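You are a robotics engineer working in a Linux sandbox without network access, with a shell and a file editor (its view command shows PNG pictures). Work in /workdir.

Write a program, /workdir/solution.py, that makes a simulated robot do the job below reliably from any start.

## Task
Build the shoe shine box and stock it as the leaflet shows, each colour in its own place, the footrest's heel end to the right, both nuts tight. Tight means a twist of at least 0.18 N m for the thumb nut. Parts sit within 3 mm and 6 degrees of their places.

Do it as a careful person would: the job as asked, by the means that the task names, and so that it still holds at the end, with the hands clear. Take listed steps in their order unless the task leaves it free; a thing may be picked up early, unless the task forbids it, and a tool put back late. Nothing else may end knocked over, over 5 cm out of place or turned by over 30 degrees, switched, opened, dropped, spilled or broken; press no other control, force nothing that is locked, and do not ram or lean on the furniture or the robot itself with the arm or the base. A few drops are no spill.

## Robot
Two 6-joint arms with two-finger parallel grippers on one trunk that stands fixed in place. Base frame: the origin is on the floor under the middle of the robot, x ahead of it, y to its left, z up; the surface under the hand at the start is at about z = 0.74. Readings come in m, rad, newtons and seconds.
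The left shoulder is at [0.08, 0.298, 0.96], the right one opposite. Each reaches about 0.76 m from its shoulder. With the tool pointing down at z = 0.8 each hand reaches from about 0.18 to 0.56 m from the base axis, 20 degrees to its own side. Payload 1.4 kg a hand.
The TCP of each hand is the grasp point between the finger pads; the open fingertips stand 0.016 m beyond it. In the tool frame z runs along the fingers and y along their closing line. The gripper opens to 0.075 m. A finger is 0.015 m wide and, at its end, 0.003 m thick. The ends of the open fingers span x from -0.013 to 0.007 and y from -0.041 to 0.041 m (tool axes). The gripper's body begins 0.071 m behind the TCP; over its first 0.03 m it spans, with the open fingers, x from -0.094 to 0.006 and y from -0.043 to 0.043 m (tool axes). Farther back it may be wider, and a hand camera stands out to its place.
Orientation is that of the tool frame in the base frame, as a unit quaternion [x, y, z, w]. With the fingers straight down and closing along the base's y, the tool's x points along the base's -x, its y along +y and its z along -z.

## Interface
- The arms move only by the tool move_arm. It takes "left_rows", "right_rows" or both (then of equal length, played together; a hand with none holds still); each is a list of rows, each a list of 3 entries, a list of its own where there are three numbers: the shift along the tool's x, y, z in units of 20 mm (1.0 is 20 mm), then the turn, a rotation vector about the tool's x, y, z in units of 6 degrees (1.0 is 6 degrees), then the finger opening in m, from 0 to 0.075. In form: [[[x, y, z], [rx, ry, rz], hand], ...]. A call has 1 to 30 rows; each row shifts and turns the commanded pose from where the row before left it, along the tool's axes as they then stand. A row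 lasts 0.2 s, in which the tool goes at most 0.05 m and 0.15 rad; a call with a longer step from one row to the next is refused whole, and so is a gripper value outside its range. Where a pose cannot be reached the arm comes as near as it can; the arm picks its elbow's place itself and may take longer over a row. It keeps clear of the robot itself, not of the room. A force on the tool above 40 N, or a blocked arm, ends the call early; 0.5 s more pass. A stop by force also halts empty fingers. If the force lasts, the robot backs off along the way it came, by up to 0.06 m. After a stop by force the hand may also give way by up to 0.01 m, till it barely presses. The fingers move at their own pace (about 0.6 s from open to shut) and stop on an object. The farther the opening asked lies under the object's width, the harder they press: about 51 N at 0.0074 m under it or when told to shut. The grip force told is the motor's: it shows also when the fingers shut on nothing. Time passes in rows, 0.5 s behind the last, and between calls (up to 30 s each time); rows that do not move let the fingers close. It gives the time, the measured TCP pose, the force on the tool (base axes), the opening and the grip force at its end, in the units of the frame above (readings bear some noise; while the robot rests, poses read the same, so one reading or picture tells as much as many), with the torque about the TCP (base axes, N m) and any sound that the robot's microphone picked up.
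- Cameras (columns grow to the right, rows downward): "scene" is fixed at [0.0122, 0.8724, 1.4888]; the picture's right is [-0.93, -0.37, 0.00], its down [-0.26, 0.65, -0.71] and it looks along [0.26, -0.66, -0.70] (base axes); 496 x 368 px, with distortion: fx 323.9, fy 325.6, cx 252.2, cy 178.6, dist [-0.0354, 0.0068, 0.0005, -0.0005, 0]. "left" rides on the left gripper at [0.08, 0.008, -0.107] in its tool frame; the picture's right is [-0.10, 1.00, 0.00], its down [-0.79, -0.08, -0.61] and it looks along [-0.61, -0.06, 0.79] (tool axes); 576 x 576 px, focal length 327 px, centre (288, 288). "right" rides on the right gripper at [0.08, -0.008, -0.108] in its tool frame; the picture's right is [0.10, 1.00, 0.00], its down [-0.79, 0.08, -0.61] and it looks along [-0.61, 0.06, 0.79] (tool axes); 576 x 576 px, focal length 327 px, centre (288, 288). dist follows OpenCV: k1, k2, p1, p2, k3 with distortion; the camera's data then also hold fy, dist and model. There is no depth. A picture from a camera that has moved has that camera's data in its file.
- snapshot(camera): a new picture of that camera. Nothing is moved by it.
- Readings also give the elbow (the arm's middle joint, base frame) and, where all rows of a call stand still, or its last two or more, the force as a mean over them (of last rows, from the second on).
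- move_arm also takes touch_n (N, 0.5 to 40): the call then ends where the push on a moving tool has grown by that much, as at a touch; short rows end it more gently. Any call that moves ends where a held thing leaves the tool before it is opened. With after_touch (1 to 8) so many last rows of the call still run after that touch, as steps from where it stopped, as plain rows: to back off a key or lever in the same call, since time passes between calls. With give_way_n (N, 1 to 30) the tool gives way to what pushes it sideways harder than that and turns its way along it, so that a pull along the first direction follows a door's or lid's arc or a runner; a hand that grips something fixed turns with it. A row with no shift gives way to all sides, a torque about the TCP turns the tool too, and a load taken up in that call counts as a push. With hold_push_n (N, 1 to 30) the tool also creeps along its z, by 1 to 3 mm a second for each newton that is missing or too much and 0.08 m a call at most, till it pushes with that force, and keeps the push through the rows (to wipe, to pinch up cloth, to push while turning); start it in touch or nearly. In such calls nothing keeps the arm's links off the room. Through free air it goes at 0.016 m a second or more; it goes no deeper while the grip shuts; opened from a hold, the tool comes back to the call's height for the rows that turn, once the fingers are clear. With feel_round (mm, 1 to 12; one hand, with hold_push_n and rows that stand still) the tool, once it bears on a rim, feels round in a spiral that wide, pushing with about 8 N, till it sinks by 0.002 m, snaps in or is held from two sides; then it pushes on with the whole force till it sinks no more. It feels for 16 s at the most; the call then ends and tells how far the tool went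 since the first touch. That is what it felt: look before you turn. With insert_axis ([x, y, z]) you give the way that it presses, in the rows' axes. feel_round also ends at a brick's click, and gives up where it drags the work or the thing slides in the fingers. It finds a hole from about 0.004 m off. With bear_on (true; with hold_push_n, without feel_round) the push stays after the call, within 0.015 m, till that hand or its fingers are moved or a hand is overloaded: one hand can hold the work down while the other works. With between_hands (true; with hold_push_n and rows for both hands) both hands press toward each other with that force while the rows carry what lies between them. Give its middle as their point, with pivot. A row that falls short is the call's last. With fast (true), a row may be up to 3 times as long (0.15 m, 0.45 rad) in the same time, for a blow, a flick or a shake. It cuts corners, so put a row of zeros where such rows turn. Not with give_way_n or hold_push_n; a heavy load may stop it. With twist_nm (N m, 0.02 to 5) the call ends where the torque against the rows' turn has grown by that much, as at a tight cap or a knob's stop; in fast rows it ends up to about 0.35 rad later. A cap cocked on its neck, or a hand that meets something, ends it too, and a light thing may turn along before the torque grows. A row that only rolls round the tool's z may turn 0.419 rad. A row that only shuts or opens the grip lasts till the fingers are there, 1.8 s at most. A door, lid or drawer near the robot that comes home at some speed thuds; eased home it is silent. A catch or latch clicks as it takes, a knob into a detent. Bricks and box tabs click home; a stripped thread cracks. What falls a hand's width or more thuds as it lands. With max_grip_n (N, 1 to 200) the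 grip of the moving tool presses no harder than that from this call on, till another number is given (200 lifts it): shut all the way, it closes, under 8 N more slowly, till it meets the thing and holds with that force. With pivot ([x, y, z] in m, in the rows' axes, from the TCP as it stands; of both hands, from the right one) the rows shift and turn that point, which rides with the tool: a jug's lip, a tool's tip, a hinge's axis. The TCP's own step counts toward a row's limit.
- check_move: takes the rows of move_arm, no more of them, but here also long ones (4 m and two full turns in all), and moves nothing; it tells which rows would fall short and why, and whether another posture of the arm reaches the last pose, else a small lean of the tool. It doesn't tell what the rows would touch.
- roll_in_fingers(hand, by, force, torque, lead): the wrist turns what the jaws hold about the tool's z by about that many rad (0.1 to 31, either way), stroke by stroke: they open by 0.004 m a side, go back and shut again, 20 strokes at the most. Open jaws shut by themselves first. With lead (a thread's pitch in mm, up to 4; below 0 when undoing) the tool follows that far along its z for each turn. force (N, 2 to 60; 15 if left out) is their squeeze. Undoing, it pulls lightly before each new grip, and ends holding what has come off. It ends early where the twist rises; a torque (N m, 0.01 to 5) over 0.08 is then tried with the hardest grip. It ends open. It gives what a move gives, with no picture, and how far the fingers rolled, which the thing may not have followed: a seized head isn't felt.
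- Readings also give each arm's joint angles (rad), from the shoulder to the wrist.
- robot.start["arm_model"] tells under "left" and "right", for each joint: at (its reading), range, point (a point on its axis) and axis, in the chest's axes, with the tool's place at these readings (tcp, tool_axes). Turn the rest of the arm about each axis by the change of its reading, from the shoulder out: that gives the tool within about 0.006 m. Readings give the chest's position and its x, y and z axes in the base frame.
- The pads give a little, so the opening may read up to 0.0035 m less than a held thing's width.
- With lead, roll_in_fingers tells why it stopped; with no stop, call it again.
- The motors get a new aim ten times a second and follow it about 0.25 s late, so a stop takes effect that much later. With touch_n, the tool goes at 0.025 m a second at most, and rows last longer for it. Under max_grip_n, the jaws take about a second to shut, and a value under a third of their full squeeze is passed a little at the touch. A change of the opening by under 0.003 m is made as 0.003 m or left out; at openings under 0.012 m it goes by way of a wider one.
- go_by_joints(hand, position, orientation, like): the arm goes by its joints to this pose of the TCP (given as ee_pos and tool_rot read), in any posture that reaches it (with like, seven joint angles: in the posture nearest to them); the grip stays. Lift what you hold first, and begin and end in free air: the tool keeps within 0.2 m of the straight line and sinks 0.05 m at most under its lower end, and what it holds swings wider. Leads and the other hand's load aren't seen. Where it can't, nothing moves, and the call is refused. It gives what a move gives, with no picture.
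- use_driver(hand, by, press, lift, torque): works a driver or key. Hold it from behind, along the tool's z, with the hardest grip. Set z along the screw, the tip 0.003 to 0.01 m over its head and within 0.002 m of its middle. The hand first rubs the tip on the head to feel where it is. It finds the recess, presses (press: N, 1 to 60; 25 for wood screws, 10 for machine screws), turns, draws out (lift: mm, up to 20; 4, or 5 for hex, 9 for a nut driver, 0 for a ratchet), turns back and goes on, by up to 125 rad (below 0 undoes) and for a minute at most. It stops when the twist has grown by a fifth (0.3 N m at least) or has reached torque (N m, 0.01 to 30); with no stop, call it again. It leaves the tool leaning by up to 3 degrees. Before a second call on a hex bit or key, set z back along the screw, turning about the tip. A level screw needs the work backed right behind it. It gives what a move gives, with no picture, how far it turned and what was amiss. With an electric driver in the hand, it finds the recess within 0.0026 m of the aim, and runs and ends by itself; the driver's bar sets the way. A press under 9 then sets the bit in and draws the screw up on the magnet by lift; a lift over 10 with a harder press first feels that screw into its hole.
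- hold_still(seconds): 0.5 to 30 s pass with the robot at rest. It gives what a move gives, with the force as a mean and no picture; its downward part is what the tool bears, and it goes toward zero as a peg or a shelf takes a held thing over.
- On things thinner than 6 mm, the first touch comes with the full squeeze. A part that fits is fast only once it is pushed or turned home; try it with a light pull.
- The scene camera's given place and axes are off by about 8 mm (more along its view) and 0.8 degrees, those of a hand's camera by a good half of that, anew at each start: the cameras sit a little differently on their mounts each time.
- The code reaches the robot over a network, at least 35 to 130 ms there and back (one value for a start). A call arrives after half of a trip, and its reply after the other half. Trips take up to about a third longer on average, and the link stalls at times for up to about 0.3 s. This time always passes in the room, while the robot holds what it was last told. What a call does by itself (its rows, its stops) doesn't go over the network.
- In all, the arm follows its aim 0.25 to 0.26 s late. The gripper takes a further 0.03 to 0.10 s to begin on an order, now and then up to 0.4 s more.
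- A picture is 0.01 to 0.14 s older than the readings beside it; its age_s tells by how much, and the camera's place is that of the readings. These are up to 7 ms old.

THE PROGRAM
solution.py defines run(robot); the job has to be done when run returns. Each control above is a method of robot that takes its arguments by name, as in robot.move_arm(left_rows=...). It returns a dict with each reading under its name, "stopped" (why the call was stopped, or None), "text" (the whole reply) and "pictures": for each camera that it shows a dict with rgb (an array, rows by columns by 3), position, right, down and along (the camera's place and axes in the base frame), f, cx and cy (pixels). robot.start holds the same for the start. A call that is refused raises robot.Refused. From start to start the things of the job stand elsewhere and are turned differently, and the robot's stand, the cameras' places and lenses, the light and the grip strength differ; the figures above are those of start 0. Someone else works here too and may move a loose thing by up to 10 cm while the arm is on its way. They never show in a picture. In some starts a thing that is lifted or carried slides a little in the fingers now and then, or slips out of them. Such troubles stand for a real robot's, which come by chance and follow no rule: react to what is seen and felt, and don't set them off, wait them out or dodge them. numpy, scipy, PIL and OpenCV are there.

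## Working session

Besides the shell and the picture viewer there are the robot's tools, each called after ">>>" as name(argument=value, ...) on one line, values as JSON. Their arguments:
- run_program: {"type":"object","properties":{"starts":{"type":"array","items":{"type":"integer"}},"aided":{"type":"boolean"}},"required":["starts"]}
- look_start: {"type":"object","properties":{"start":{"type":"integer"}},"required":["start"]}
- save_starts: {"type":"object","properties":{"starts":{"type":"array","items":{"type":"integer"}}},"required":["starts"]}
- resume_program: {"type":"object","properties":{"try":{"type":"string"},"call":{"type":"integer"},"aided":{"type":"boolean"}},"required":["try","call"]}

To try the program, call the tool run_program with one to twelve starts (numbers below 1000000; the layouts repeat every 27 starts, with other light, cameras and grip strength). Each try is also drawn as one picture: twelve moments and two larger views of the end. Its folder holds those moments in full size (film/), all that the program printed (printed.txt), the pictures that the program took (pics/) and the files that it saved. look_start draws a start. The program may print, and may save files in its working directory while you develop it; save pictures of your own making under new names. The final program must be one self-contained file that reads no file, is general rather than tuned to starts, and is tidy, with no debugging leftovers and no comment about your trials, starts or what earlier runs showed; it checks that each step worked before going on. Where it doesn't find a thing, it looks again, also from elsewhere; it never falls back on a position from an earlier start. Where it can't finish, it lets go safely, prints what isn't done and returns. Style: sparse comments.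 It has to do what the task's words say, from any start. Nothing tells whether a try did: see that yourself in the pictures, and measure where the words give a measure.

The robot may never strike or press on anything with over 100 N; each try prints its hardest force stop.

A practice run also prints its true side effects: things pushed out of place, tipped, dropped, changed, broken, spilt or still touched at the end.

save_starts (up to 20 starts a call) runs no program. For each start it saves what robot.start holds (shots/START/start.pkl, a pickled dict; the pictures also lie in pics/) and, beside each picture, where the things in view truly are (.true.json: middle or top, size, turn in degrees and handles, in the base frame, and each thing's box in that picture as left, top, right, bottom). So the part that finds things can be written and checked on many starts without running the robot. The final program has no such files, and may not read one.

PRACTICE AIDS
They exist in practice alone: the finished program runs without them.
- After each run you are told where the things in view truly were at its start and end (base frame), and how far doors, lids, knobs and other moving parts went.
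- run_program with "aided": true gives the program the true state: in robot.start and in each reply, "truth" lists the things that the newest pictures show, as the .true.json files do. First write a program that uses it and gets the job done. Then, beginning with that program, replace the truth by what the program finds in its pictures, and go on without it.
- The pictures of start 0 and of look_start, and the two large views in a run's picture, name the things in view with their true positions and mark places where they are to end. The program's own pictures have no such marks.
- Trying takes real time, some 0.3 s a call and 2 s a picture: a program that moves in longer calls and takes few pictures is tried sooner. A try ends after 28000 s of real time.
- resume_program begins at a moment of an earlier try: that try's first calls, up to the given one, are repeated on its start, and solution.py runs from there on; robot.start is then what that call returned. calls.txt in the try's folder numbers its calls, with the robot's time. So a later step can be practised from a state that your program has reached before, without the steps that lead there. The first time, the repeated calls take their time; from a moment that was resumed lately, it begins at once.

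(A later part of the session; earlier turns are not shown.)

```bash
cd /workdir && cat src/g_plan.py
```

```text
# ---------------------------------------------------------------- planning

PICK_GAP, FREE_GAP = 0.012, 0.006
Leg = namedtuple('Leg', 'merit arm grasp width skew twin spot taker', defaults=(None, None, (0, 0), np.eye(4), None, None))

# By how many degrees of lean and yaw the jaws may miss being square; shutting them squares the part.
SQUARE, SLIGHT, WIDE = ((0, 0),), ((0, 0), (-5, 0), (5, 0)), tuple(itertools.product((0, -12, 12), (0, -18, 18)))


class Trouble(Exception):
    """A step failed, and may be tried again."""


class Lost(Exception):
    """The job cannot go on."""


def least_gap(points, radii, bodies, cap=0.03):
    """For each row of balls, its distance from the table and the (shape, pose) bodies, up to the cap."""
    gaps = np.minimum(points[..., 2] - TABLE - radii, cap)
    radii = np.broadcast_to(radii, gaps.shape)
    lo, hi = points.min((0, 1)) - cap - radii.max(), points.max((0, 1)) + cap + radii.max()
    for shape, pose in bodies:
        middle, half = apply(pose, shape.middle), (shape.hi - shape.lo) / 2
        if np.all(np.abs(middle - (lo + hi) / 2) < (hi - lo) / 2 + np.abs(pose[:3, :3]) @ half):
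            local = (points - middle) @ pose[:3, :3]
            out = np.maximum(np.abs(local) - half, 0)
            outer = np.sqrt((out * out).sum(-1))
            near = outer - radii < gaps
            if near.any():
                d = shape.distance(local[near] + shape.middle)
                gaps[near] = np.minimum(gaps[near], np.where(d > 0, np.maximum(d, outer[near]), d) - radii[near])
    return gaps.min(1)


def skewed(tools, lean, yaw):
    if not lean and not yaw:
        return tools
    pads, tools = tools[..., :3, 3] + PAD * tools[..., :3, 2], np.array(tools)
    heading = about(2, np.arctan2(tools[..., 1, 1], tools[..., 0, 1]))
    tools[..., :3, :3] = about(2, yaw * DEG) @ heading @ about(1, lean * DEG) @ np.swapaxes(heading, -1, -2) @ tools[..., :3, :3]
    tools[..., :3, 3] = pads - PAD * tools[..., :3, 2]
    return tools


def opening_for(width, gap, skew):
    return min(width + gap + 0.0007 * math.hypot(*skew), OPEN)


@cache
def lookout_grid():
    """Joint angles from which a hand's camera overlooks the table."""
    poses = np.array([frame(R=turn(EZ * swing * DEG)) @ tool_down(out, 0, z, yaw, pitch)
                      for swing in range(-65, 61, 12) for out in (0.17, 0.23, 0.29, 0.35, 0.41, 0.47) for z in (0.0, 0.07)
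                      for yaw in range(-100, 101, 25) for pitch in (0, 12, 24, 36)])
    angles, room = solve_chain(poses)
    return angles[room > 0.1]


@cache
def make_zone(radius_mm, height_mm):
    s = Shape(None)
    s.rod(0, 0, 0, height_mm, radius_mm, ends=(0, 0), weight=0)
    return s.done()


@cache
def make_unseen():
    """Where things may stand before they have been found."""
    s = Shape(None)
    s.block(100, 1000, -900, 900, 740, 895, edges=False)
    s.block(640, 1000, -500, 500, 740, 1010, edges=False)
    s.solid([(x, y, z) for x, y in ((-200, -720), (1000, -390), (1000, -1200), (-200, -1200)) for z in (740, 1700)])
    return s.done()


@cache
def make_fence():
    """What lies beyond the right end of the table, in the aisle's frame."""
    s = Shape(None)
    s.block(-1000, 1000, -1400, -750, 0, 1000, edges=False)
    return s.done()


class Planner(World):
    surveyed, daring, rng = False, False, np.random.default_rng(0)

    def solids(self, *but):
        fence = [(make_fence(), self.aisle)] if self.surveyed else []
        return [(t.shape, t.pose) for t in self.known(*but)] + [(make_trunk(), np.eye(4))] + fence

    def obstacles(self, arm, *but):
        unseen = [] if self.surveyed else [(make_unseen(), np.eye(4))]
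        return self.solids(arm.held, *but) + unseen + self.other(arm).bodies(radius_mm=54)

    def clearance(self, arm, angles, bodies, gap=None):
        """How far the arm, with what it holds, keeps from the bodies at each row of joint angles."""
        T, joints, axes = chain(angles)
        balls = hand_balls(round((arm.gap if gap is None else gap) / MM))
        if arm.held:
            skin = apply(arm.held.local, arm.held.shape.skin[:160])
            balls = np.vstack([balls, np.c_[skin, np.full(len(skin), 2 * MM)]])
        links = [joints[:, 2] + k * (joints[:, 3] - joints[:, 2]) for k in np.linspace(0, 1, 6)] + [joints[:, 4] + MOTOR * axes[:, 4]]
        points = np.concatenate([carried(T, balls[:, :3]), np.stack(links, 1)], 1)
        return least_gap(apply(arm.stand, points), np.r_[balls[:, 3], [0.045] * len(links)], bodies)

    def lifted(self, arm, angles, height):
        """Joint angles that hold the hand higher, tipped outward where it must be."""
        T, axis = raised(arm.tool_at(angles), height), chain(angles)[2][1]
        options, room = arm.solve(np.array([nudged(T, np.r_[0, 0, 0, -axis * tip * DEG]) for tip in range(0, 50, 4)]))
        return np.clip(options[np.argmax(np.minimum(room, 0.04))], *arm.limits(0.02))

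    def route(self, arm, goal, gap, wary=(), margin=0.022):
        """Corners of a free way to the goal's joint angles."""
        start, bodies, rng = arm.angles, self.obstacles(arm) + list(wary), np.random.default_rng(0)
        ends = self.clearance(arm, np.array([start, goal]), bodies, gap)

        def shortfall(vias):
            path = between([start] + vias + [goal])
            way = np.r_[0, np.cumsum(np.linalg.norm(np.diff(chain(path)[0][:, :3, 3], axis=0), axis=1))]
            need = np.minimum(margin, np.minimum(ends[0] + 0.15 * way, ends[1] + 0.15 * (way[-1] - way)) - 0.002)
            return (need - self.clearance(arm, path, bodies, gap)).max()

        def candidates():
            yield []
            lifts = sorted(itertools.product((0, 0.025, 0.05, 0.09, 0.14), repeat=2), key=sum)[1:]
            for a, b in lifts:
                yield [self.lifted(arm, angles, h) for angles, h in ((start, a), (goal, b)) if h]
            for _ in range(120):
                a, b = (self.lifted(arm, angles, rng.uniform(0, 0.15)) for angles in (start, goal))
                middle = np.clip((a + b) / 2 + rng.normal(size=6) * (0.3, 0.25, 0.2, 0.15, 0.1, 0.4), *arm.limits(0.05))
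                yield [a, self.lifted(arm, middle, rng.uniform(0, 0.08)), b]

        best = margin - 0.007, None
        for vias in candidates():
            best = min(best, (shortfall(vias), vias), key=lambda b: b[0])
            if best[0] <= 0:
                break
        if best[1] is None and wary:
            return self.route(arm, goal, gap)
        if best[1] is None:
            raise Trouble(f'no free way for the {arm.name} arm')
        return np.array(best[1] + [goal])

    def lookout(self, arm, points, views, near, face=None):
        """Joint angles from which the points, or their face, are best seen in a way that the views do not yet show."""
        angles = lookout_grid()
        tools = arm.tool_at(angles)
        cameras = tools @ arm.lens
        rays = points - cameras[:, None, :3, 3]
        x, far = rays @ cameras[:, :3, :3], np.linalg.norm(rays, axis=2)
        u, v = (x[..., k] / np.maximum(x[..., 2], 0.01) for k in (0, 1))
        worth = ((np.abs(u) < 0.8) & (v > -0.8) & (v < np.where(np.abs(u) < 0.17 * (not arm.held), 0.25, -0.17))) / np.maximum(far, near) ** 1.5
        if face is not None:
            worth *= (rays @ face / far) ** 2
        for view in views:
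            angle = np.arccos(np.clip((rays * unit(points - view.eye)).sum(2) / far, -1, 1))
            worth *= 1 - view.sees(points, view.robot(), 15) * np.clip(0.95 - angle, 0.3, 1)
            worth[np.linalg.norm(cameras[:, :3, 3] - view.eye, axis=1) < 0.05] *= 0.3
        merit = worth.mean(1) * (1 - 0.04 * np.abs(angles - arm.angles).sum(1))
        merit[(tools[:, 0, 3] > 0.5) | (tools[:, 1, 3] * arm.side < 0.0)] = 0
        order = np.argsort(-merit)[:240]
        free = np.minimum(self.clearance(arm, angles[order], self.obstacles(arm), OPEN), 0.025)
        order = order[free >= free.max()][:30]

        def unhidden(k):
            hidden = [shape.hides(apply(inv(T), cameras[k, :3, 3]), apply(inv(T), points), 0) for shape, T in self.other(arm).bodies()]
            return merit[k] * (1 - np.any(hidden, 0).mean())

        return angles[max(order, key=unhidden)]

    def hand_fit(self, arm, part, grips, pose, gap, skews=SQUARE, gone=()):
        """For each of the grips, how well it suits the part at this pose (below zero: not at all), and with which skew and twin."""
        square = pose @ part.twins[:, None] @ grips.grasps
        tools = np.array([skewed(square, *skew) for skew in skews])
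        room = np.minimum(arm.solve(tools)[1], arm.solve(raised(tools, 0.03))[1] + 0.03)
        least_room, least_free = (0.02, -0.0015) if part.holder or self.daring else (0.05, 0.0009)
        merit = np.where((room > least_room) & (np.abs(square[..., 2, 1]) < 0.7), 0.3 + np.minimum(room, 0.3), -1.0)
        bodies = self.solids(part, *gone) + [(part.shape, pose)] * (len(grips.widths) > 1)
        for k, (lean, yaw) in enumerate(skews):
            for width in np.unique(grips.widths):
                balls = hand_balls(round(opening_for(width, gap, (lean, yaw)) / MM))
                for height, worth in ((0, 70), (0.01, 20), (0.035, 20)):
                    ok = (merit[k] > 0) & (grips.widths == width)
                    if ok.any():
                        free = least_gap(carried(raised(tools[k][ok], height), balls[:, :3]), balls[:, 3] * 1.06, bodies, 0.006)
                        merit[k][ok] = np.where(free > least_free, merit[k][ok] + free * worth, -1)
            merit[k] *= 1 - 0.012 * math.hypot(lean, yaw) - 0.001 * (lean ** 2 + yaw ** 2)
        merit = merit.reshape(-1, len(grips.widths))
        return (merit.max(0), *np.divmod(merit.argmax(0), part.folds))

    def free_spots(self, part):
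        """Poses in which the part can stand clear of everything else."""
        gaps, skin = self.floor_plan(part), part.shape.skin
        yaws = np.arange(0, 2 * math.pi / part.folds - 0.01, math.pi / 6)
        poses = np.array([flat(x, y, 0, yaw) for x in np.arange(0.24, 0.64, 0.02) for y in np.arange(-0.5, 0.51, 0.02) for yaw in yaws])
        poses = poses[gaps(carried(poses, skin[:60])).min(1) > 0.014]
        poses[:, 2, 3] = [self.ground(xy) for xy in poses[:, :2, 3]]
        return poses

    def choices(self, part):
        """The grips and skews with which the part may be taken as it lies."""
        if part.holder:
            return Grips(inv(part.local)[None], np.array([part.holder.gap]), np.zeros(1)), SQUARE
        skews = SQUARE if part.folds == ROUND and part.upright else WIDE if part.kind in LOOSE or self.daring else SLIGHT
        return part.usual if part.upright and not self.daring else part.spare, skews

    def ease(self, part, pose, gone=()):
        """How well a hand can take the part at this pose; below zero: not at all."""
        grips, skews = self.choices(part)
        return max(self.hand_fit(arm, part, grips, pose, PICK_GAP, skews, gone)[0].max() for arm in self.arms)

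    def blocker(self, part, end):
        """A part that has to be set aside before a hand can take or push this one, or put it at the end."""
        movable = [p for p in self.known(part) if p in self.parts and (p.seat is None or p.kind in STOCK)]

        def fewest(pose, works):
            middle = apply(pose, part.shape.middle)
            near = sorted(movable, key=lambda p: np.linalg.norm(apply(p.pose, p.shape.skin) - middle - 0.03 * EZ, axis=1).min())[:4]
            return next((gone for n in range(3) for gone in itertools.combinations(near, n) if works(gone)), None)

        gone = fewest(part.pose, lambda gone: self.ease(part, part.pose, gone) > 0)
        if gone is None:
            gone = fewest(part.pose, lambda gone: self.plan_push(part, gone))
        gone = gone or fewest(end, lambda gone: any(self.hand_fit(arm, part, part.usual, end, FREE_GAP, SQUARE, gone)[0].max() > 0 for arm in self.arms))
        return gone[0] if gone else None

    def swings(self, part):
        """Ways to swing a block by a square push near the end of a side: its poses, the spots pushed and the way they face."""
        centre, half = apply(part.pose, part.shape.middle), (part.shape.hi - part.shape.lo) / 2
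        sides = (part.pose[:3, :3] * half).T[np.argsort(np.abs(part.pose[2, :3]))[:2]] * (1, 1, 0)
        for (a, b), i, j in itertools.product((sides, sides[::-1]), (1, -1), (1, -1)):
            face, lever = i * a, j * (b - 0.01 * unit(b))
            pivot = frame(centre - lever * (a @ a + b @ b) / (lever @ lever))
            step = np.sign(cross(face, lever)[2]) * 0.01 / norm(centre + lever - pivot[:3, 3])
            moves = np.array([pivot @ flat(0, 0, 0, k * step) @ inv(pivot) for k in range(-1, 14)])
            for n in range(5, 16, 2):
                yield moves[:n] @ part.pose, carried(moves[:n], (centre + face + lever)[None])[:, 0], moves[:n, :3, :3] @ unit(face)

    def pusher(self, arm, part, bodies, poses, spots, faces):
        """Poses of the shut tool that keep its tip on the spots, and their merit (below zero: none will do)."""
        balls, floor = hand_balls(0), apply(part.pose, part.shape.skin)[:, 2].min()
        tips, rest = balls[balls[:, 2] > 0.012], balls[:, 2] < 0.008
        heading = math.atan2(*(spots[0] - arm.stand[:3, 3])[1::-1]) / DEG
        options = np.array(list(itertools.product((0.02, 0.028, 0.036, 0.044), range(-40, 41, 10), (0, 20, 35, 45, 55, 62, 68, 75), (0, -45, 45, -80, 80))))
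        tools = np.array([[tool_down(0, 0, floor + up, heading + yaw, tilt) @ flat(0, 0, -TIP, roll * DEG)] * len(spots)
                          for up, yaw, tilt, roll in options])
        proud = ((tips[:, :3] - TIP * EZ) @ np.swapaxes(tools[:, 0, :3, :3], 1, 2) @ -faces.T + tips[:, 3:]).max(1)
        tools[..., :2, 3] += (spots + proud[..., None] * faces)[..., :2]
        room = np.minimum(arm.solve(tools)[1].min(1), arm.solve(raised(tools[:, 0], 0.03))[1] + 0.03)
        tipping = options[:, 0] / ((spots[1] - apply(part.pose, part.shape.middle)) @ faces[1])
        free = np.where((room > 0.04) & (tipping < 1.6), 0.004, -1)
        for k in range(0, len(spots), 2):
            if (ok := free > 0).any():
                points = carried(tools[ok, k], balls[:, :3])
                free[ok] = np.min([free[ok], least_gap(points, balls[:, 3], bodies, 0.008) - 0.004,
                                   least_gap(points[:, rest], balls[rest, 3], [(part.shape, poses[k])], 0.004) + 0.0005], 0)
        merit = np.where(free > 0, 1 + np.minimum(room, 0.25) + 60 * free - 0.5 * tipping - 0.001 * np.abs(options[:, 3]), -1)
        return merit.max(), tools[merit.argmax()]

    def plan_push(self, part, gone=()):
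        """The arm, tool poses and part poses of a push that makes an awkward block easier to take; None if there is none."""
        if part.holder or part.kind not in LOOSE or (now := self.ease(part, part.pose, gone)) > 0.6:
            return None
        gaps, options = self.floor_plan(part, *gone), []
        for poses, spots, faces in self.swings(part):
            if gaps(carried(poses[2:], part.shape.skin[:60])).min() > 0.006 and (ease := self.ease(part, poses[-1], gone)) > max(now + 0.2, 0):
                for arm in self.arms:
                    merit, tools = self.pusher(arm, part, self.solids(part, *gone), poses, spots, faces)
                    options += [(2 * ease + merit - 0.01 * len(poses), arm, tools, poses[1:])] if merit > 0 else []
        return max(options, key=lambda option: option[0])[1:] if options else None

    def roomy_spots(self, part):
        spots = self.free_spots(part)
        out = np.min([np.linalg.norm(spots[:, :2, 3] - arm.stand[:2, 3], axis=1) for arm in self.arms], 0)
        cost = 0.5 * np.abs(out - 0.35) + 0.1 * np.linalg.norm(spots[:, :2, 3] - part.pose[:2, 3], axis=1) + self.rng.uniform(0, 0.02, len(spots))
        return spots[np.argsort(cost - np.minimum(self.floor_plan(part)(spots[:, :3, 3]), 0.11))[:20]]

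    def lying_spots(self, part):
        """Roomy spots with the part on one of its sides."""
        rests = [frame(R=turn(axis * k * math.pi / 2)) @ frame(-part.shape.middle) for axis in (EX, EY) for k in (1, -1)]
        return [spot @ raised(rest, -apply(rest, part.shape.skin)[:, 2].min()) for spot in self.roomy_spots(part)[:10] for rest in rests]

    def plan(self, part, end, stops, direct=True):
        """The next leg of the part's way: to the end, to a spot where it is taken anew, or into the other hand."""
        holder, (grips, skews) = part.holder, self.choices(part)
        if holder:
            picks = {arm: (np.array([1.0 if arm is holder else -1.0]), [0], [0]) for arm in self.arms}
        else:
            picks = {arm: self.hand_fit(arm, part, grips, part.pose, PICK_GAP, skews) for arm in self.arms}
        ends = {arm: self.hand_fit(arm, part, part.usual, end, FREE_GAP)[0] - part.usual.costs for arm in self.arms}
        able = [arm for arm in self.arms if picks[arm][0].max() > 0]

        def first_leg(pose, spot):
            legs = [Leg(-9, None)]
            for arm in able:
                (pick, skew, here), (place, _, there) = picks[arm], self.hand_fit(arm, part, grips, pose, FREE_GAP)
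                merit = np.where(np.minimum(pick, place) > 0, pick + place - grips.costs, -9)
                k = merit.argmax()
                twin = part.twins[here[k]]
                legs.append(Leg(merit[k], arm, twin @ grips.grasps[k], grips.widths[k], skews[skew[k]], part.twins[there[k]] @ inv(twin), spot))
            return max(legs, key=lambda leg: leg.merit)

        def second_leg(spot):
            fits = [(self.hand_fit(arm, part, part.usual, spot, PICK_GAP)[0], ends[arm]) for arm in self.arms]
            return max(np.where((pick > 0) & (place + part.usual.costs > 0), pick + place, -9).max() for pick, place in fits)

        def reached(arm, poses, grasps):
            return (arm.solve(poses[:, None, None] @ part.twins[::part.folds // 6 or 1, None] @ grasps)[1] > 0.1).any(1)

        leg = first_leg(end, None) if direct else Leg(-9, None)
        best = leg.merit + 0.5, leg
        if leg.merit > (0 if holder else 1.1):
            return leg
        spots = self.free_spots(part)
        first = second = np.full(len(spots), 9.0)
        for arm in able:
            ok = picks[arm][0] > 0
            first = np.minimum(first, np.where(reached(arm, spots, grips.grasps[ok]), grips.costs[ok], 9).min(1))
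        for arm in self.arms:
            ok = ends[arm] + part.usual.costs > 0
            second = np.minimum(second, np.where(reached(arm, spots, part.usual.grasps[ok]), part.usual.costs[ok], 9).min(1, initial=9))
        crowd = np.maximum(0.06 - self.floor_plan(part)(spots[:, :3, 3]), 0)
        detour = sum(np.linalg.norm(spots[:, :2, 3] - T[:2, 3], axis=1) for T in (part.pose, end))
        order = np.argsort(0.5 * first + second + 6 * crowd + detour + self.rng.uniform(0, 0.25, len(spots)))
        lying = self.lying_spots(part) if holder and self.daring else []
        for k, spot in enumerate([*stops, *spots[order[:24]], *lying]):
            leg = first_leg(spot, spot)
            if leg.merit > -9:
                merit = min(leg.merit + 1.5, second_leg(spot)) + 0.3 * (leg.merit - 1.5) + 0.6 * (k < len(stops))
                best = max(best, (max(merit, -8), leg), key=lambda option: option[0])
        if best[0] <= -8:
            legs = [self.handover(arm, part, grips, picks[arm], skews, ends[self.other(arm)]) for arm in able]
            best = max([best] + [(leg.merit, leg) for leg in legs], key=lambda option: option[0])
        return best[1]

    def handover(self, giver, part, grips, picks, skews, ends):
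        """The best leg that holds the part out in the air for the other hand."""
        taker, (pick, skew, here), back = self.other(giver), picks, frame(-0.04 * EZ)
        angles = self.rng.uniform(*giver.limits(0.15), (150000, 6))
        tools = giver.tool_at(angles)
        ok = (np.abs(tools[:, :3, 3] - (0.38, 0, 0.97)) < (0.13, 0.16, 0.08)).all(1) & (tools[:, 2, 2] < 0.3)
        angles, tools, options = angles[ok][:1200], tools[ok][:1200], []
        gives, takes = (np.argsort(-merit - self.rng.uniform(0, 0.4, len(merit))) for merit in (pick - grips.costs, ends + 0.1 * -part.usual.costs))
        for k in [k for k in gives if pick[k] > 0][:14]:
            grasp, hand = part.twins[here[k]] @ grips.grasps[k], make_hand(round(grips.widths[k] / MM) + 8)
            for j, twin in itertools.product(takes[:16], part.twins[::part.folds // 8 or 1]):
                D, balls = inv(grasp) @ twin @ part.usual.grasps[j], hand_balls(round((part.usual.widths[j] + PICK_GAP) / MM))
                points = carried(raised(np.array([D, D @ back, inv(back) @ D]), 2), balls[:, :3])
                free = least_gap(points, balls[:, 3], [(shape, flat(0, 0, 2)) for shape in (hand, make_stalk())], 0.015).min()
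                if free > 0.003:
                    room = np.minimum(np.minimum(taker.solve(tools @ D)[1], taker.solve(tools @ D @ back)[1]), giver.solve(tools @ back)[1])
                    for i in np.argsort(-room)[:3]:
                        if room[i] > 0.1:
                            merit = pick[k] - grips.costs[k] + 0.5 * ends[j] + 60 * free + 2 * min(room[i], 0.3)
                            options.append((merit, k, grasp, i, D, part.usual.widths[j]))
        fixed = self.solids(part)
        for merit, k, grasp, i, D, width in sorted(options, key=lambda option: -option[0])[:150]:
            pose, theirs = tools[i] @ inv(grasp), taker.solve(np.array([tools[i] @ D, tools[i] @ D @ back]))[0]
            if min(self.clearance(giver, angles[i:i + 1], fixed)[0], self.clearance(taker, theirs, fixed).min(),
                   self.clearance(taker, theirs, giver.bodies(angles[i], 50)[2:]).min(),
                   least_gap(apply(pose, part.shape.skin)[None], np.zeros(1), fixed)[0]) > 0.025:
                return Leg(merit, giver, grasp, grips.widths[k], skews[skew[k]], spot=pose, taker=Leg(merit, taker, grasp @ D, width))
        return Leg(-9, None)

    def box_berth(self):
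        """The pose, facing the robot, in which both arms reach the box best."""
        gaps, rim = self.floor_plan(self.box, *self.parts), self.box.shape.skin
        poses = self.aisle @ np.array([flat(x, y, 0, yaw * DEG) for x in np.arange(-0.1, 0.1, 0.005)
                                       for y in np.arange(-0.04, 0.041, 0.01) for yaw in range(-114, -65, 4)])
        poses = np.concatenate([poses, [self.box.pose]])
        free, askew = gaps(carried(poses, rim)).min(1), wrap(np.arctan2(poses[:, 1, 0], poses[:, 0, 0]) + math.pi / 2)
        cost = 60 * np.maximum(0.016 - free, 0) + 20 * (free < 0.007) + askew ** 2
        for arm in self.arms:
            own, far, front = np.moveaxis(carried(poses, np.array([(-0.153, 0, 0), (0.14, -0.03, 0), (0.12, -0.063, 0)]) * (arm.side, 1, 1)), 1, 0)
            own, far = (np.linalg.norm((p - arm.stand[:3, 3])[:, :2], axis=1) for p in (own, far))
            cost += 150 * np.maximum(own - 0.4, 0) ** 2 + 10 * np.maximum(far - 0.5, 0) ** 2 + 100 * np.maximum(0.32 - front[:, 0], 0) ** 2
        cost[-1] -= 0.2
        return poses[cost.argmin()]

    def box_path(self, goal, gaps):
        """Poses through which the box slides to the goal, and how far they keep from other things."""
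        rng, rim = np.random.default_rng(0), self.box.shape.skin[:200]
        a = np.r_[self.box.pose[:2, 3], yaw_of(self.box.pose)]
        b = np.r_[goal[:2, 3], a[2] + wrap(yaw_of(goal) - a[2])]
        best = -np.inf, None, None
        for trial in range(400):
            spot = apply(self.aisle, rng.normal(size=3) * (0.03, 0.02, 0))[:2]
            vias = [np.r_[spot, a[2] + k * (b[2] - a[2])] for k in np.sort(rng.choice([0, 0.1, 0.25, 0.75, 0.9, 1], trial % 3, False))]
            way = between(np.array([a] + vias + [b]) * (1, 1, 0.16), 0.008)
            poses = np.tile(flat(0, 0, TABLE), (len(way), 1, 1))
            poses[:, :2, 3], poses[:, :3, :3] = way[:, :2], about(2, way[:, 2] / 0.16)
            free = gaps(carried(poses, rim)).min(1)
            least = (free + np.maximum(0.015 - free[0] - 0.002 * np.arange(len(free)), 0)).min()
            merit = min(least, 0.016) + 0.1 * np.minimum(free, 0.03).mean() - 0.0001 * len(way)
            best = max(best, (merit, poses, least), key=lambda row: row[0])
        return best[1:]

    def box_grip(self, path):
        """The arm and grasp that take the box farthest along the path, and how far."""
        options, (grasps, widths, costs) = [], self.box.usual
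        for arm in self.arms:
            fit = self.hand_fit(arm, self.box, self.box.usual, path[0], PICK_GAP)[0] - costs
            room = arm.solve(path[:, None] @ grasps)[1]
            lasts = np.cumprod(room > 0.08, axis=0).sum(0)
            options += [(lasts[k] / len(path) + 0.2 * fit[k], arm, k, lasts[k]) for k in np.flatnonzero((fit > 0) & (lasts > 1))]
        best = 0, None, None, 0
        for merit, arm, k, lasts in sorted(options, key=lambda o: -o[0])[:40]:
            if merit > best[0]:
                angles = arm.solve(path[:lasts] @ grasps[k])[0]
                free = np.cumprod(self.clearance(arm, angles, self.solids(self.box, *self.cargo), widths[k]) > 0.008).sum()
                best = max(best, (merit - (lasts - free) / len(path), arm, k, free), key=lambda o: o[0])
        if best[3] < 2:
            raise Trouble('the box cannot be reached')
        return best[1:]
```

```bash
cd /workdir && cat src/h_job.py
```

```text
# ---------------------------------------------------------------- handling

def patch(pose, x0, x1, y0, y1, step=0.05):
    return apply(pose, np.array([(x, y, 0.03) for x in np.arange(x0, x1 + 0.001, step) for y in np.arange(y0, y1 + 0.001, step)]))


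class Handler(Planner):
    def go(self, arm, path, pace, **options):
        stopped = arm.glide(path, pace, **options)
        if stopped:
            raise Trouble(f'the {arm.name} arm was stopped: {stopped}')

    def travel(self, arm, angles, opening=None, wary=()):
        self.go(arm, self.route(arm, angles, max(arm.gap, opening or 0), wary), 0.034, opening=opening)

    def slide(self, arm, *poses, pace=0.02, **options):
        self.go(arm, arm.line(*poses), pace, **options)

    def rise(self, arm, height):
        self.slide(arm, arm.tool_at(self.lifted(arm, arm.angles, height)), pace=0.025)

    def park(self, arm):
        home = arm.solve(tool_down(0.25, 0.44 * arm.side, 1.02, 20 * arm.side, 8))[0]
        if np.abs(home - arm.angles).max() > 0.1:
            self.travel(arm, home)

    def overlook(self, arm, points, views, count, near=0.33):
        self.park(self.other(arm))
        for _ in range(count):
            self.travel(arm, self.lookout(arm, points, views, near), None if arm.held else OPEN)
            views.append(self.picture(arm))
            for thing in [self.box] + self.trays if self.surveyed else ():
                self.track(views[-1], thing)

    def survey(self):
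        views = []
        for arm in self.arms:
            arm.anchor()
            self.belief.reset(arm.hand.span, spread(0.2, 0.2, 0.05, 0.05))
        for _ in range(3):
            for arm in self.arms:
                own = [v for v in views if v.arm is arm]
                self.overlook(arm, patch(flat(0, 0.1 * arm.side, TABLE), 0.3, 0.65, -0.3, 0.3), own, 4, 0.5)
                arm.white = table_colour(own)
                views += own[-4:]
            if self.find_box(views):
                self.revisit(views, [self.box])
                if self.find_trays(views):
                    break
        else:
            raise Trouble('the box and the trays were not found')
        for arm, tray in zip(self.arms[::-1], self.trays[::-1]):
            self.overlook(arm, patch(tray.pose, -0.2, 0.3, -0.15, 0.15), views, 4)
        self.calibrate(views)
        for _ in range(3):
            self.find_parts(views)
            for arm in self.arms if any(p.local is None for p in self.parts) else ():
                self.overlook(arm, patch(self.aisle, -0.15, 0.35, *sorted((0, 0.6 * arm.side))), views, 3)
        self.surveyed = True
        return views

    def find_parts(self, views):
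        missing = [p for p in self.parts if p.local is None]
        for part in missing * 2:
            if part.local is None:
                self.find(part, views, (self.aisle, -0.19, 0.42, -0.65, 0.65))
        for kind in {'brush', 'jar'} & {p.kind for p in missing}:
            self.tell_colours(kind, views)

    def lose(self, part):
        part.last, part.seat = apply(part.pose, part.shape.middle), None
        if part.holder:
            part.holder.held = None
        part.parent = part.local = None

    def seek(self, part):
        """Look for a part around where it last was, farther and farther out."""
        around, views = self.aisle[:3, 3] if part.last is None else part.last, []
        arms = sorted(self.arms, key=lambda arm: norm(around - arm.stand[:3, 3]))
        for reach, count in ((0.05, 1), (0.09, 2), (0.2, 2), (0.3, 2)):
            for arm in arms[:count]:
                self.overlook(arm, patch(flat(*around[:2], TABLE), *(-1.6 * reach, 1.6 * reach) * 2, 0.4 * reach), views, 4 - count // 2, 0.24)
            found = self.find(part, views, (frame(around), *(-0.07 - 2 * reach, 0.07 + 2 * reach) * 2), around, reach)
            save(f'seek{CALLS[0]}', (self, views, part))
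            if found:
                return
        raise Lost(f'the {part.name} was not found')

    def seek_box(self):
        views = []
        for arm in self.arms * 2:
            self.overlook(arm, patch(self.box.pose, -0.2, 0.2, -0.15, 0.15), views, 2, 0.4)
            if self.track(views[-1], self.box, 0.65, spread(4, 0, 0, 2)) or (self.find_box(views) and self.track(views[-1], self.box)):
                return
        raise Lost('the box was not found')

    def approach(self, arm, part, tool, opening):
        """Go above the tool's pose and look at the part from there; tells how far above."""
        self.park(self.other(arm))
        top = apply(part.pose, part.shape.skin)[:, 2].max()
        hover = max(0.04, top - tool[2, 3] + 0.035)
        zone = make_zone(round(100 + part.shape.reach / MM), round((top - TABLE) / MM - 10)), flat(*part.pose[:2, 3], TABLE)
        self.travel(arm, self.lifted(arm, arm.solve(tool)[0], hover), opening, [zone])
        view = self.picture(arm)
        for thing in self.trays + [self.box] * (part is not self.box):
            self.track(view, thing)
        if not self.track(view, part, 0.5, part.doubt(6, 1, 1 if part.upright else 4, 5) + part.lengthwise(part.pose)):
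            self.seek_box() if part is self.box else self.lose(part)
            raise Trouble(f'the {part.name} is not where it was')
        return hover

    def push(self, part, arm, tools, poses):
        hover = self.approach(arm, part, tools[0], 0)
        moved = flat(*part.pose[:2, 3], 0, offset(part.pose, poses[0])[5]) @ flat(*-poses[0, :2, 3], 0)
        self.slide(arm, raised(moved @ tools[0], 0.6 * hover), moved @ tools[0])
        log('at push', offset(arm.pose, moved @ tools[0]) * 1e3, part.pose[:3, 3] * 1e3, yaw_of(part.pose) / DEG)
        self.slide(arm, *moved @ tools[1:], moved @ tools[-2], pace=0.008, learn=False)
        self.put(part, moved @ poses[-1], part.doubt(5, 0.5, 0.5, 6))
        self.rise(arm, hover)
        self.see_landed(self.picture(arm), part, moved @ poses)
        log('pushed', part.local is not None and offset(part.pose, moved @ poses[-1]) * 1e3)

    def grasp(self, arm, part, grasp, width, skew=(0, 0)):
        opening = opening_for(width, PICK_GAP, skew)
        hover = self.approach(arm, part, skewed(part.pose @ grasp, *skew), opening)
        tool = skewed(part.pose @ grasp, *skew)
        shallow = apply(tool, TIP * EZ)[2] - self.ground(tool[:2, 3]) < 0.002 and part.kind != 'nut'
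        self.slide(arm, raised(tool, 0.6 * hover), raised(tool, -0.002 * shallow))
        miss = offset(arm.pose, tool)
        log('at grasp', part.name, miss * 1e3)
        if 0.003 < norm(miss[:3]) < 0.008 or (part.kind == 'nut' and norm(miss[:3]) > 0.002):
            self.slide(arm, raised(tool, 0.006), tool, pace=0.008)
            log('again', offset(arm.pose, tool) * 1e3)
        if norm(offset(arm.pose, tool)[:3]) < 0.008:
            arm.grip(0, max_grip_n=part.squeeze)
        log('gripped', arm.gap * 1e3, arm.squeeze, offset(arm.pose, tool) * 1e3)
        if arm.opening or not -min(0.005, width / 2) < arm.gap - width < 0.005:
            arm.anchor()
            arm.grip(opening)
            self.rise(arm, hover)
            self.seek_box() if part is self.box else self.lose(part)
            raise Trouble(f'the {part.name} was missed')

    def move_box(self):
        """Slide the box to where both arms reach it."""
        goal, (grasps, widths, _) = self.box_berth(), self.box.usual
        d = offset(goal, self.box.pose)
        log('box off', d * 1e3)
        if norm(d[:3]) < 0.012 and abs(d[5]) < 4 * DEG:
            self.berth = self.box.pose
            return True
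        path, free = self.box_path(goal, self.floor_plan(self.box, *self.cargo))
        arm, k, count = self.box_grip(path)
        log('path', len(path), free * 1e3, arm.name, k // 14, k % 14, count)
        self.grasp(arm, self.box, grasps[k], widths[k])
        if norm(offset(path[0], self.box.pose)[:3]) < 0.015:
            hold = inv(self.box.pose) @ arm.pose
            stopped = arm.glide(arm.solve(path[1:count] @ hold)[0], 0.016, learn=False)
            aim = end = path[count - 1] @ hold
            for _ in range(3):
                d = offset(end, arm.pose) * (1, 1, 0, 0, 0, 1)
                log('dragged', offset(end, arm.pose) * 1e3, arm.force)
                if stopped or norm(d[:3]) > 0.04 or (norm(d[:3]) < 0.004 and abs(d[5]) < 1.5 * DEG):
                    break
                aim = nudged(aim, d)
                stopped = arm.glide(arm.line(aim), 0.016, learn=False)
            arm.anchor()
            pose = arm.pose @ inv(hold)
            self.put(self.box, flat(*pose[:2, 3], TABLE, yaw_of(pose)), spread(6, 0, 0, 3))
        arm.grip(widths[k] + PICK_GAP)
        self.rise(arm, 0.07)
        if not self.track(self.picture(arm), self.box, slack=spread(15, 0, 0, 8)):
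            self.seek_box()

    def take_hold(self, arm, part, grasp, scale):
        slip = offset(inv(arm.pose) @ part.pose @ grasp, np.eye(4)) * (1, 0, 1, 0, 1, 0)
        self.put(part, arm.pose @ nudged(np.eye(4), slip) @ inv(grasp), np.zeros((6, 6)), arm)
        arm.held, part.seat = part, None
        self.loosen_in_hand(part, scale)

    def pick(self, part, leg):
        self.grasp(leg.arm, part, leg.grasp, leg.width, leg.skew)
        self.take_hold(leg.arm, part, leg.grasp, 2 if any(leg.skew) or not part.upright else 1)
        self.rise(leg.arm, 0.04)
        self.follow(self.picture(leg.arm), part)
        log('in hand', offset(part.local @ leg.grasp, np.eye(4)) * 1e3)

    def loosen_in_hand(self, part, scale):
        M = moved_to(part.local[:3, 3], PAD * EZ)
        self.belief.widen(part.span, M @ np.diag([1.2 * MM, 0.3 * MM, 1.2 * MM, 0.4 * DEG, 1.5 * DEG, 0.5 * DEG]) ** 2 @ M.T * scale ** 2)

    def follow(self, view, part):
        """Fit a held part, which may have slid or swung in the fingers."""
        arm = part.holder
        if arm.gap < 0.002:
            raise Trouble(f'the {part.name} slipped out')
        pads, across = apply(arm.pose, PAD * EZ), arm.pose[:3, 1]
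        down = across * across[2] - EZ
        starts = [frame(pads + down * sink, turn(across * swing * DEG)) @ frame(-pads) @ part.pose
                  for sink in (0, 0.009, 0.018, 0.027) for swing in (-24, -12, 0, 12, 24)]
        M = moved_to(part.pose[:3, 3], pads) @ np.kron(np.eye(2), arm.pose[:3, :3])
        self.refit(view, part, starts, M @ np.diag([3.5 * MM, 0.4 * MM, 3.5 * MM, 1 * DEG, 4 * DEG, 1 * DEG]) ** 2 @ M.T)
        if self.track(view, part, 0.4) is False and view.arm is arm:
            raise Trouble(f'the {part.name} has shifted in the fingers')

    def observe(self, arm, mates=(), strained=False):
        view = self.picture(arm, strained)
        seen = self.track(view, self.box, 0.45, spread(2, 0, 0, 1))
        for thing in self.trays + list(mates):
            self.track(view, thing)
        self.follow(view, arm.held)
        return seen

    def side_view(self, arm, part, face):
        self.travel(arm, self.lookout(arm, apply(part.pose, part.shape.skin[:30]), [], 0.16, face), OPEN)
        return self.picture(arm)

    def look_across(self, part, mates):
        """Let the other hand's camera tell what the holder's hardly can: how far off the part is, and how it is tilted."""
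        arm = self.other(part.holder)
        with suppress(Trouble):
            view = self.side_view(arm, part, part.holder.pose[:3, 1])
            if self.track(view, self.box, 0.45):
                for thing in mates:
                    self.track(view, thing)
                self.follow(view, part)
        self.park(arm)

    def see_landed(self, view, part, landings):
        """See whether the part stayed where it was let go, or sank to one of the landings."""
        for thing in [self.box] + self.trays:
            self.track(view, thing)
        self.refit(view, part, landings, part.doubt(1, 1, 1, 1))
        if self.track(view, part, 0.5, part.doubt(3, 3, 2, 3)) is False:
            self.lose(part)

    def release(self, part, base, landings):
        arm, drop = part.holder, landings[0][2, 3] - part.pose[2, 3]
        down = abs(drop) < 0.0045
        self.put(part, raised(part.pose, drop * down), part.doubt(1.5, 0.6 if down else 1.5, 1.5, 1.5), base)
        arm.held, bodies, width = None, self.obstacles(arm, part), arm.gap
        gaps = [g for g in (0.02, 0.014, 0.01) if self.clearance(arm, arm.angles[None], bodies, min(width + g, OPEN))[0] > 0.0012]
        arm.grip(width + (gaps + [FREE_GAP])[0])
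        self.rise(arm, max(0.035, apply(part.pose, part.shape.skin)[:, 2].max() - arm.pose[2, 3] + 0.03))
        self.see_landed(self.picture(arm), part, landings)
        if part.kind in DIVIDERS and part.parent is self.box:
            self.loosen(part, spread(0.3, 1, 0.5, 0))
            self.see_landed(self.side_view(arm, part, part.pose[:3, 1]), part, landings)

    def put_down(self, part, spot):
        arm = part.holder
        self.travel(arm, self.lifted(arm, arm.solve(raised(spot, 0.005) @ inv(part.local))[0], 0.028))
        try:
            self.observe(arm)
        except Trouble:
            if arm.gap < 0.002:
                raise
        self.slide(arm, raised(spot, 0.008) @ inv(part.local), raised(spot, -0.003) @ inv(part.local), pace=0.008)
        arm.anchor()
        self.release(part, None, [spot])

    def hand_over(self, part, leg):
        giver, (_, taker, grasp, width) = leg.arm, leg.taker[:4]
        self.travel(giver, giver.solve(leg.spot @ leg.grasp)[0])
        self.follow(self.picture(giver), part)
        self.travel(taker, taker.solve(part.pose @ grasp @ frame(-0.04 * EZ))[0], width + PICK_GAP)
        if self.track(self.picture(taker), part, 0.45, part.doubt(3, 3, 2, 2)) is False or giver.gap < 0.002:
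            raise Trouble(f'the {part.name} is not where it should be held')
        self.slide(taker, part.pose @ grasp @ frame(-0.025 * EZ), part.pose @ grasp, pace=0.012)
        log('taking', offset(taker.pose, part.pose @ grasp) * 1e3)
        taker.grip(0, max_grip_n=part.squeeze)
        log('taken', taker.gap * 1e3, giver.gap * 1e3)
        if not -min(0.005, width / 2) < taker.gap - width < 0.005:
            taker.grip(width + PICK_GAP)
            self.slide(taker, taker.pose @ frame(-0.04 * EZ))
            raise Trouble(f'the {part.name} was missed')
        self.take_hold(taker, part, grasp, 2.5)
        giver.held = None
        giver.grip(giver.gap + 0.008)
        self.slide(giver, giver.pose @ frame(-0.04 * EZ), pace=0.012)
        self.park(giver)
        self.follow(self.picture(taker), part)

    def regain(self):
        """After trouble: stop pushing, see what is still held and get clear."""
        for arm in self.arms:
            arm.anchor()
            if arm.held and arm.gap < 0.002:
                self.lose(arm.held)
            if not arm.held and not arm.opening:
                arm.grip(arm.gap + PICK_GAP)
            if self.clearance(arm, arm.angles[None], self.obstacles(arm))[0] < 0.012:
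                arm.glide(arm.line(arm.tool_at(self.lifted(arm, arm.angles, 0.045))), 0.015)
```

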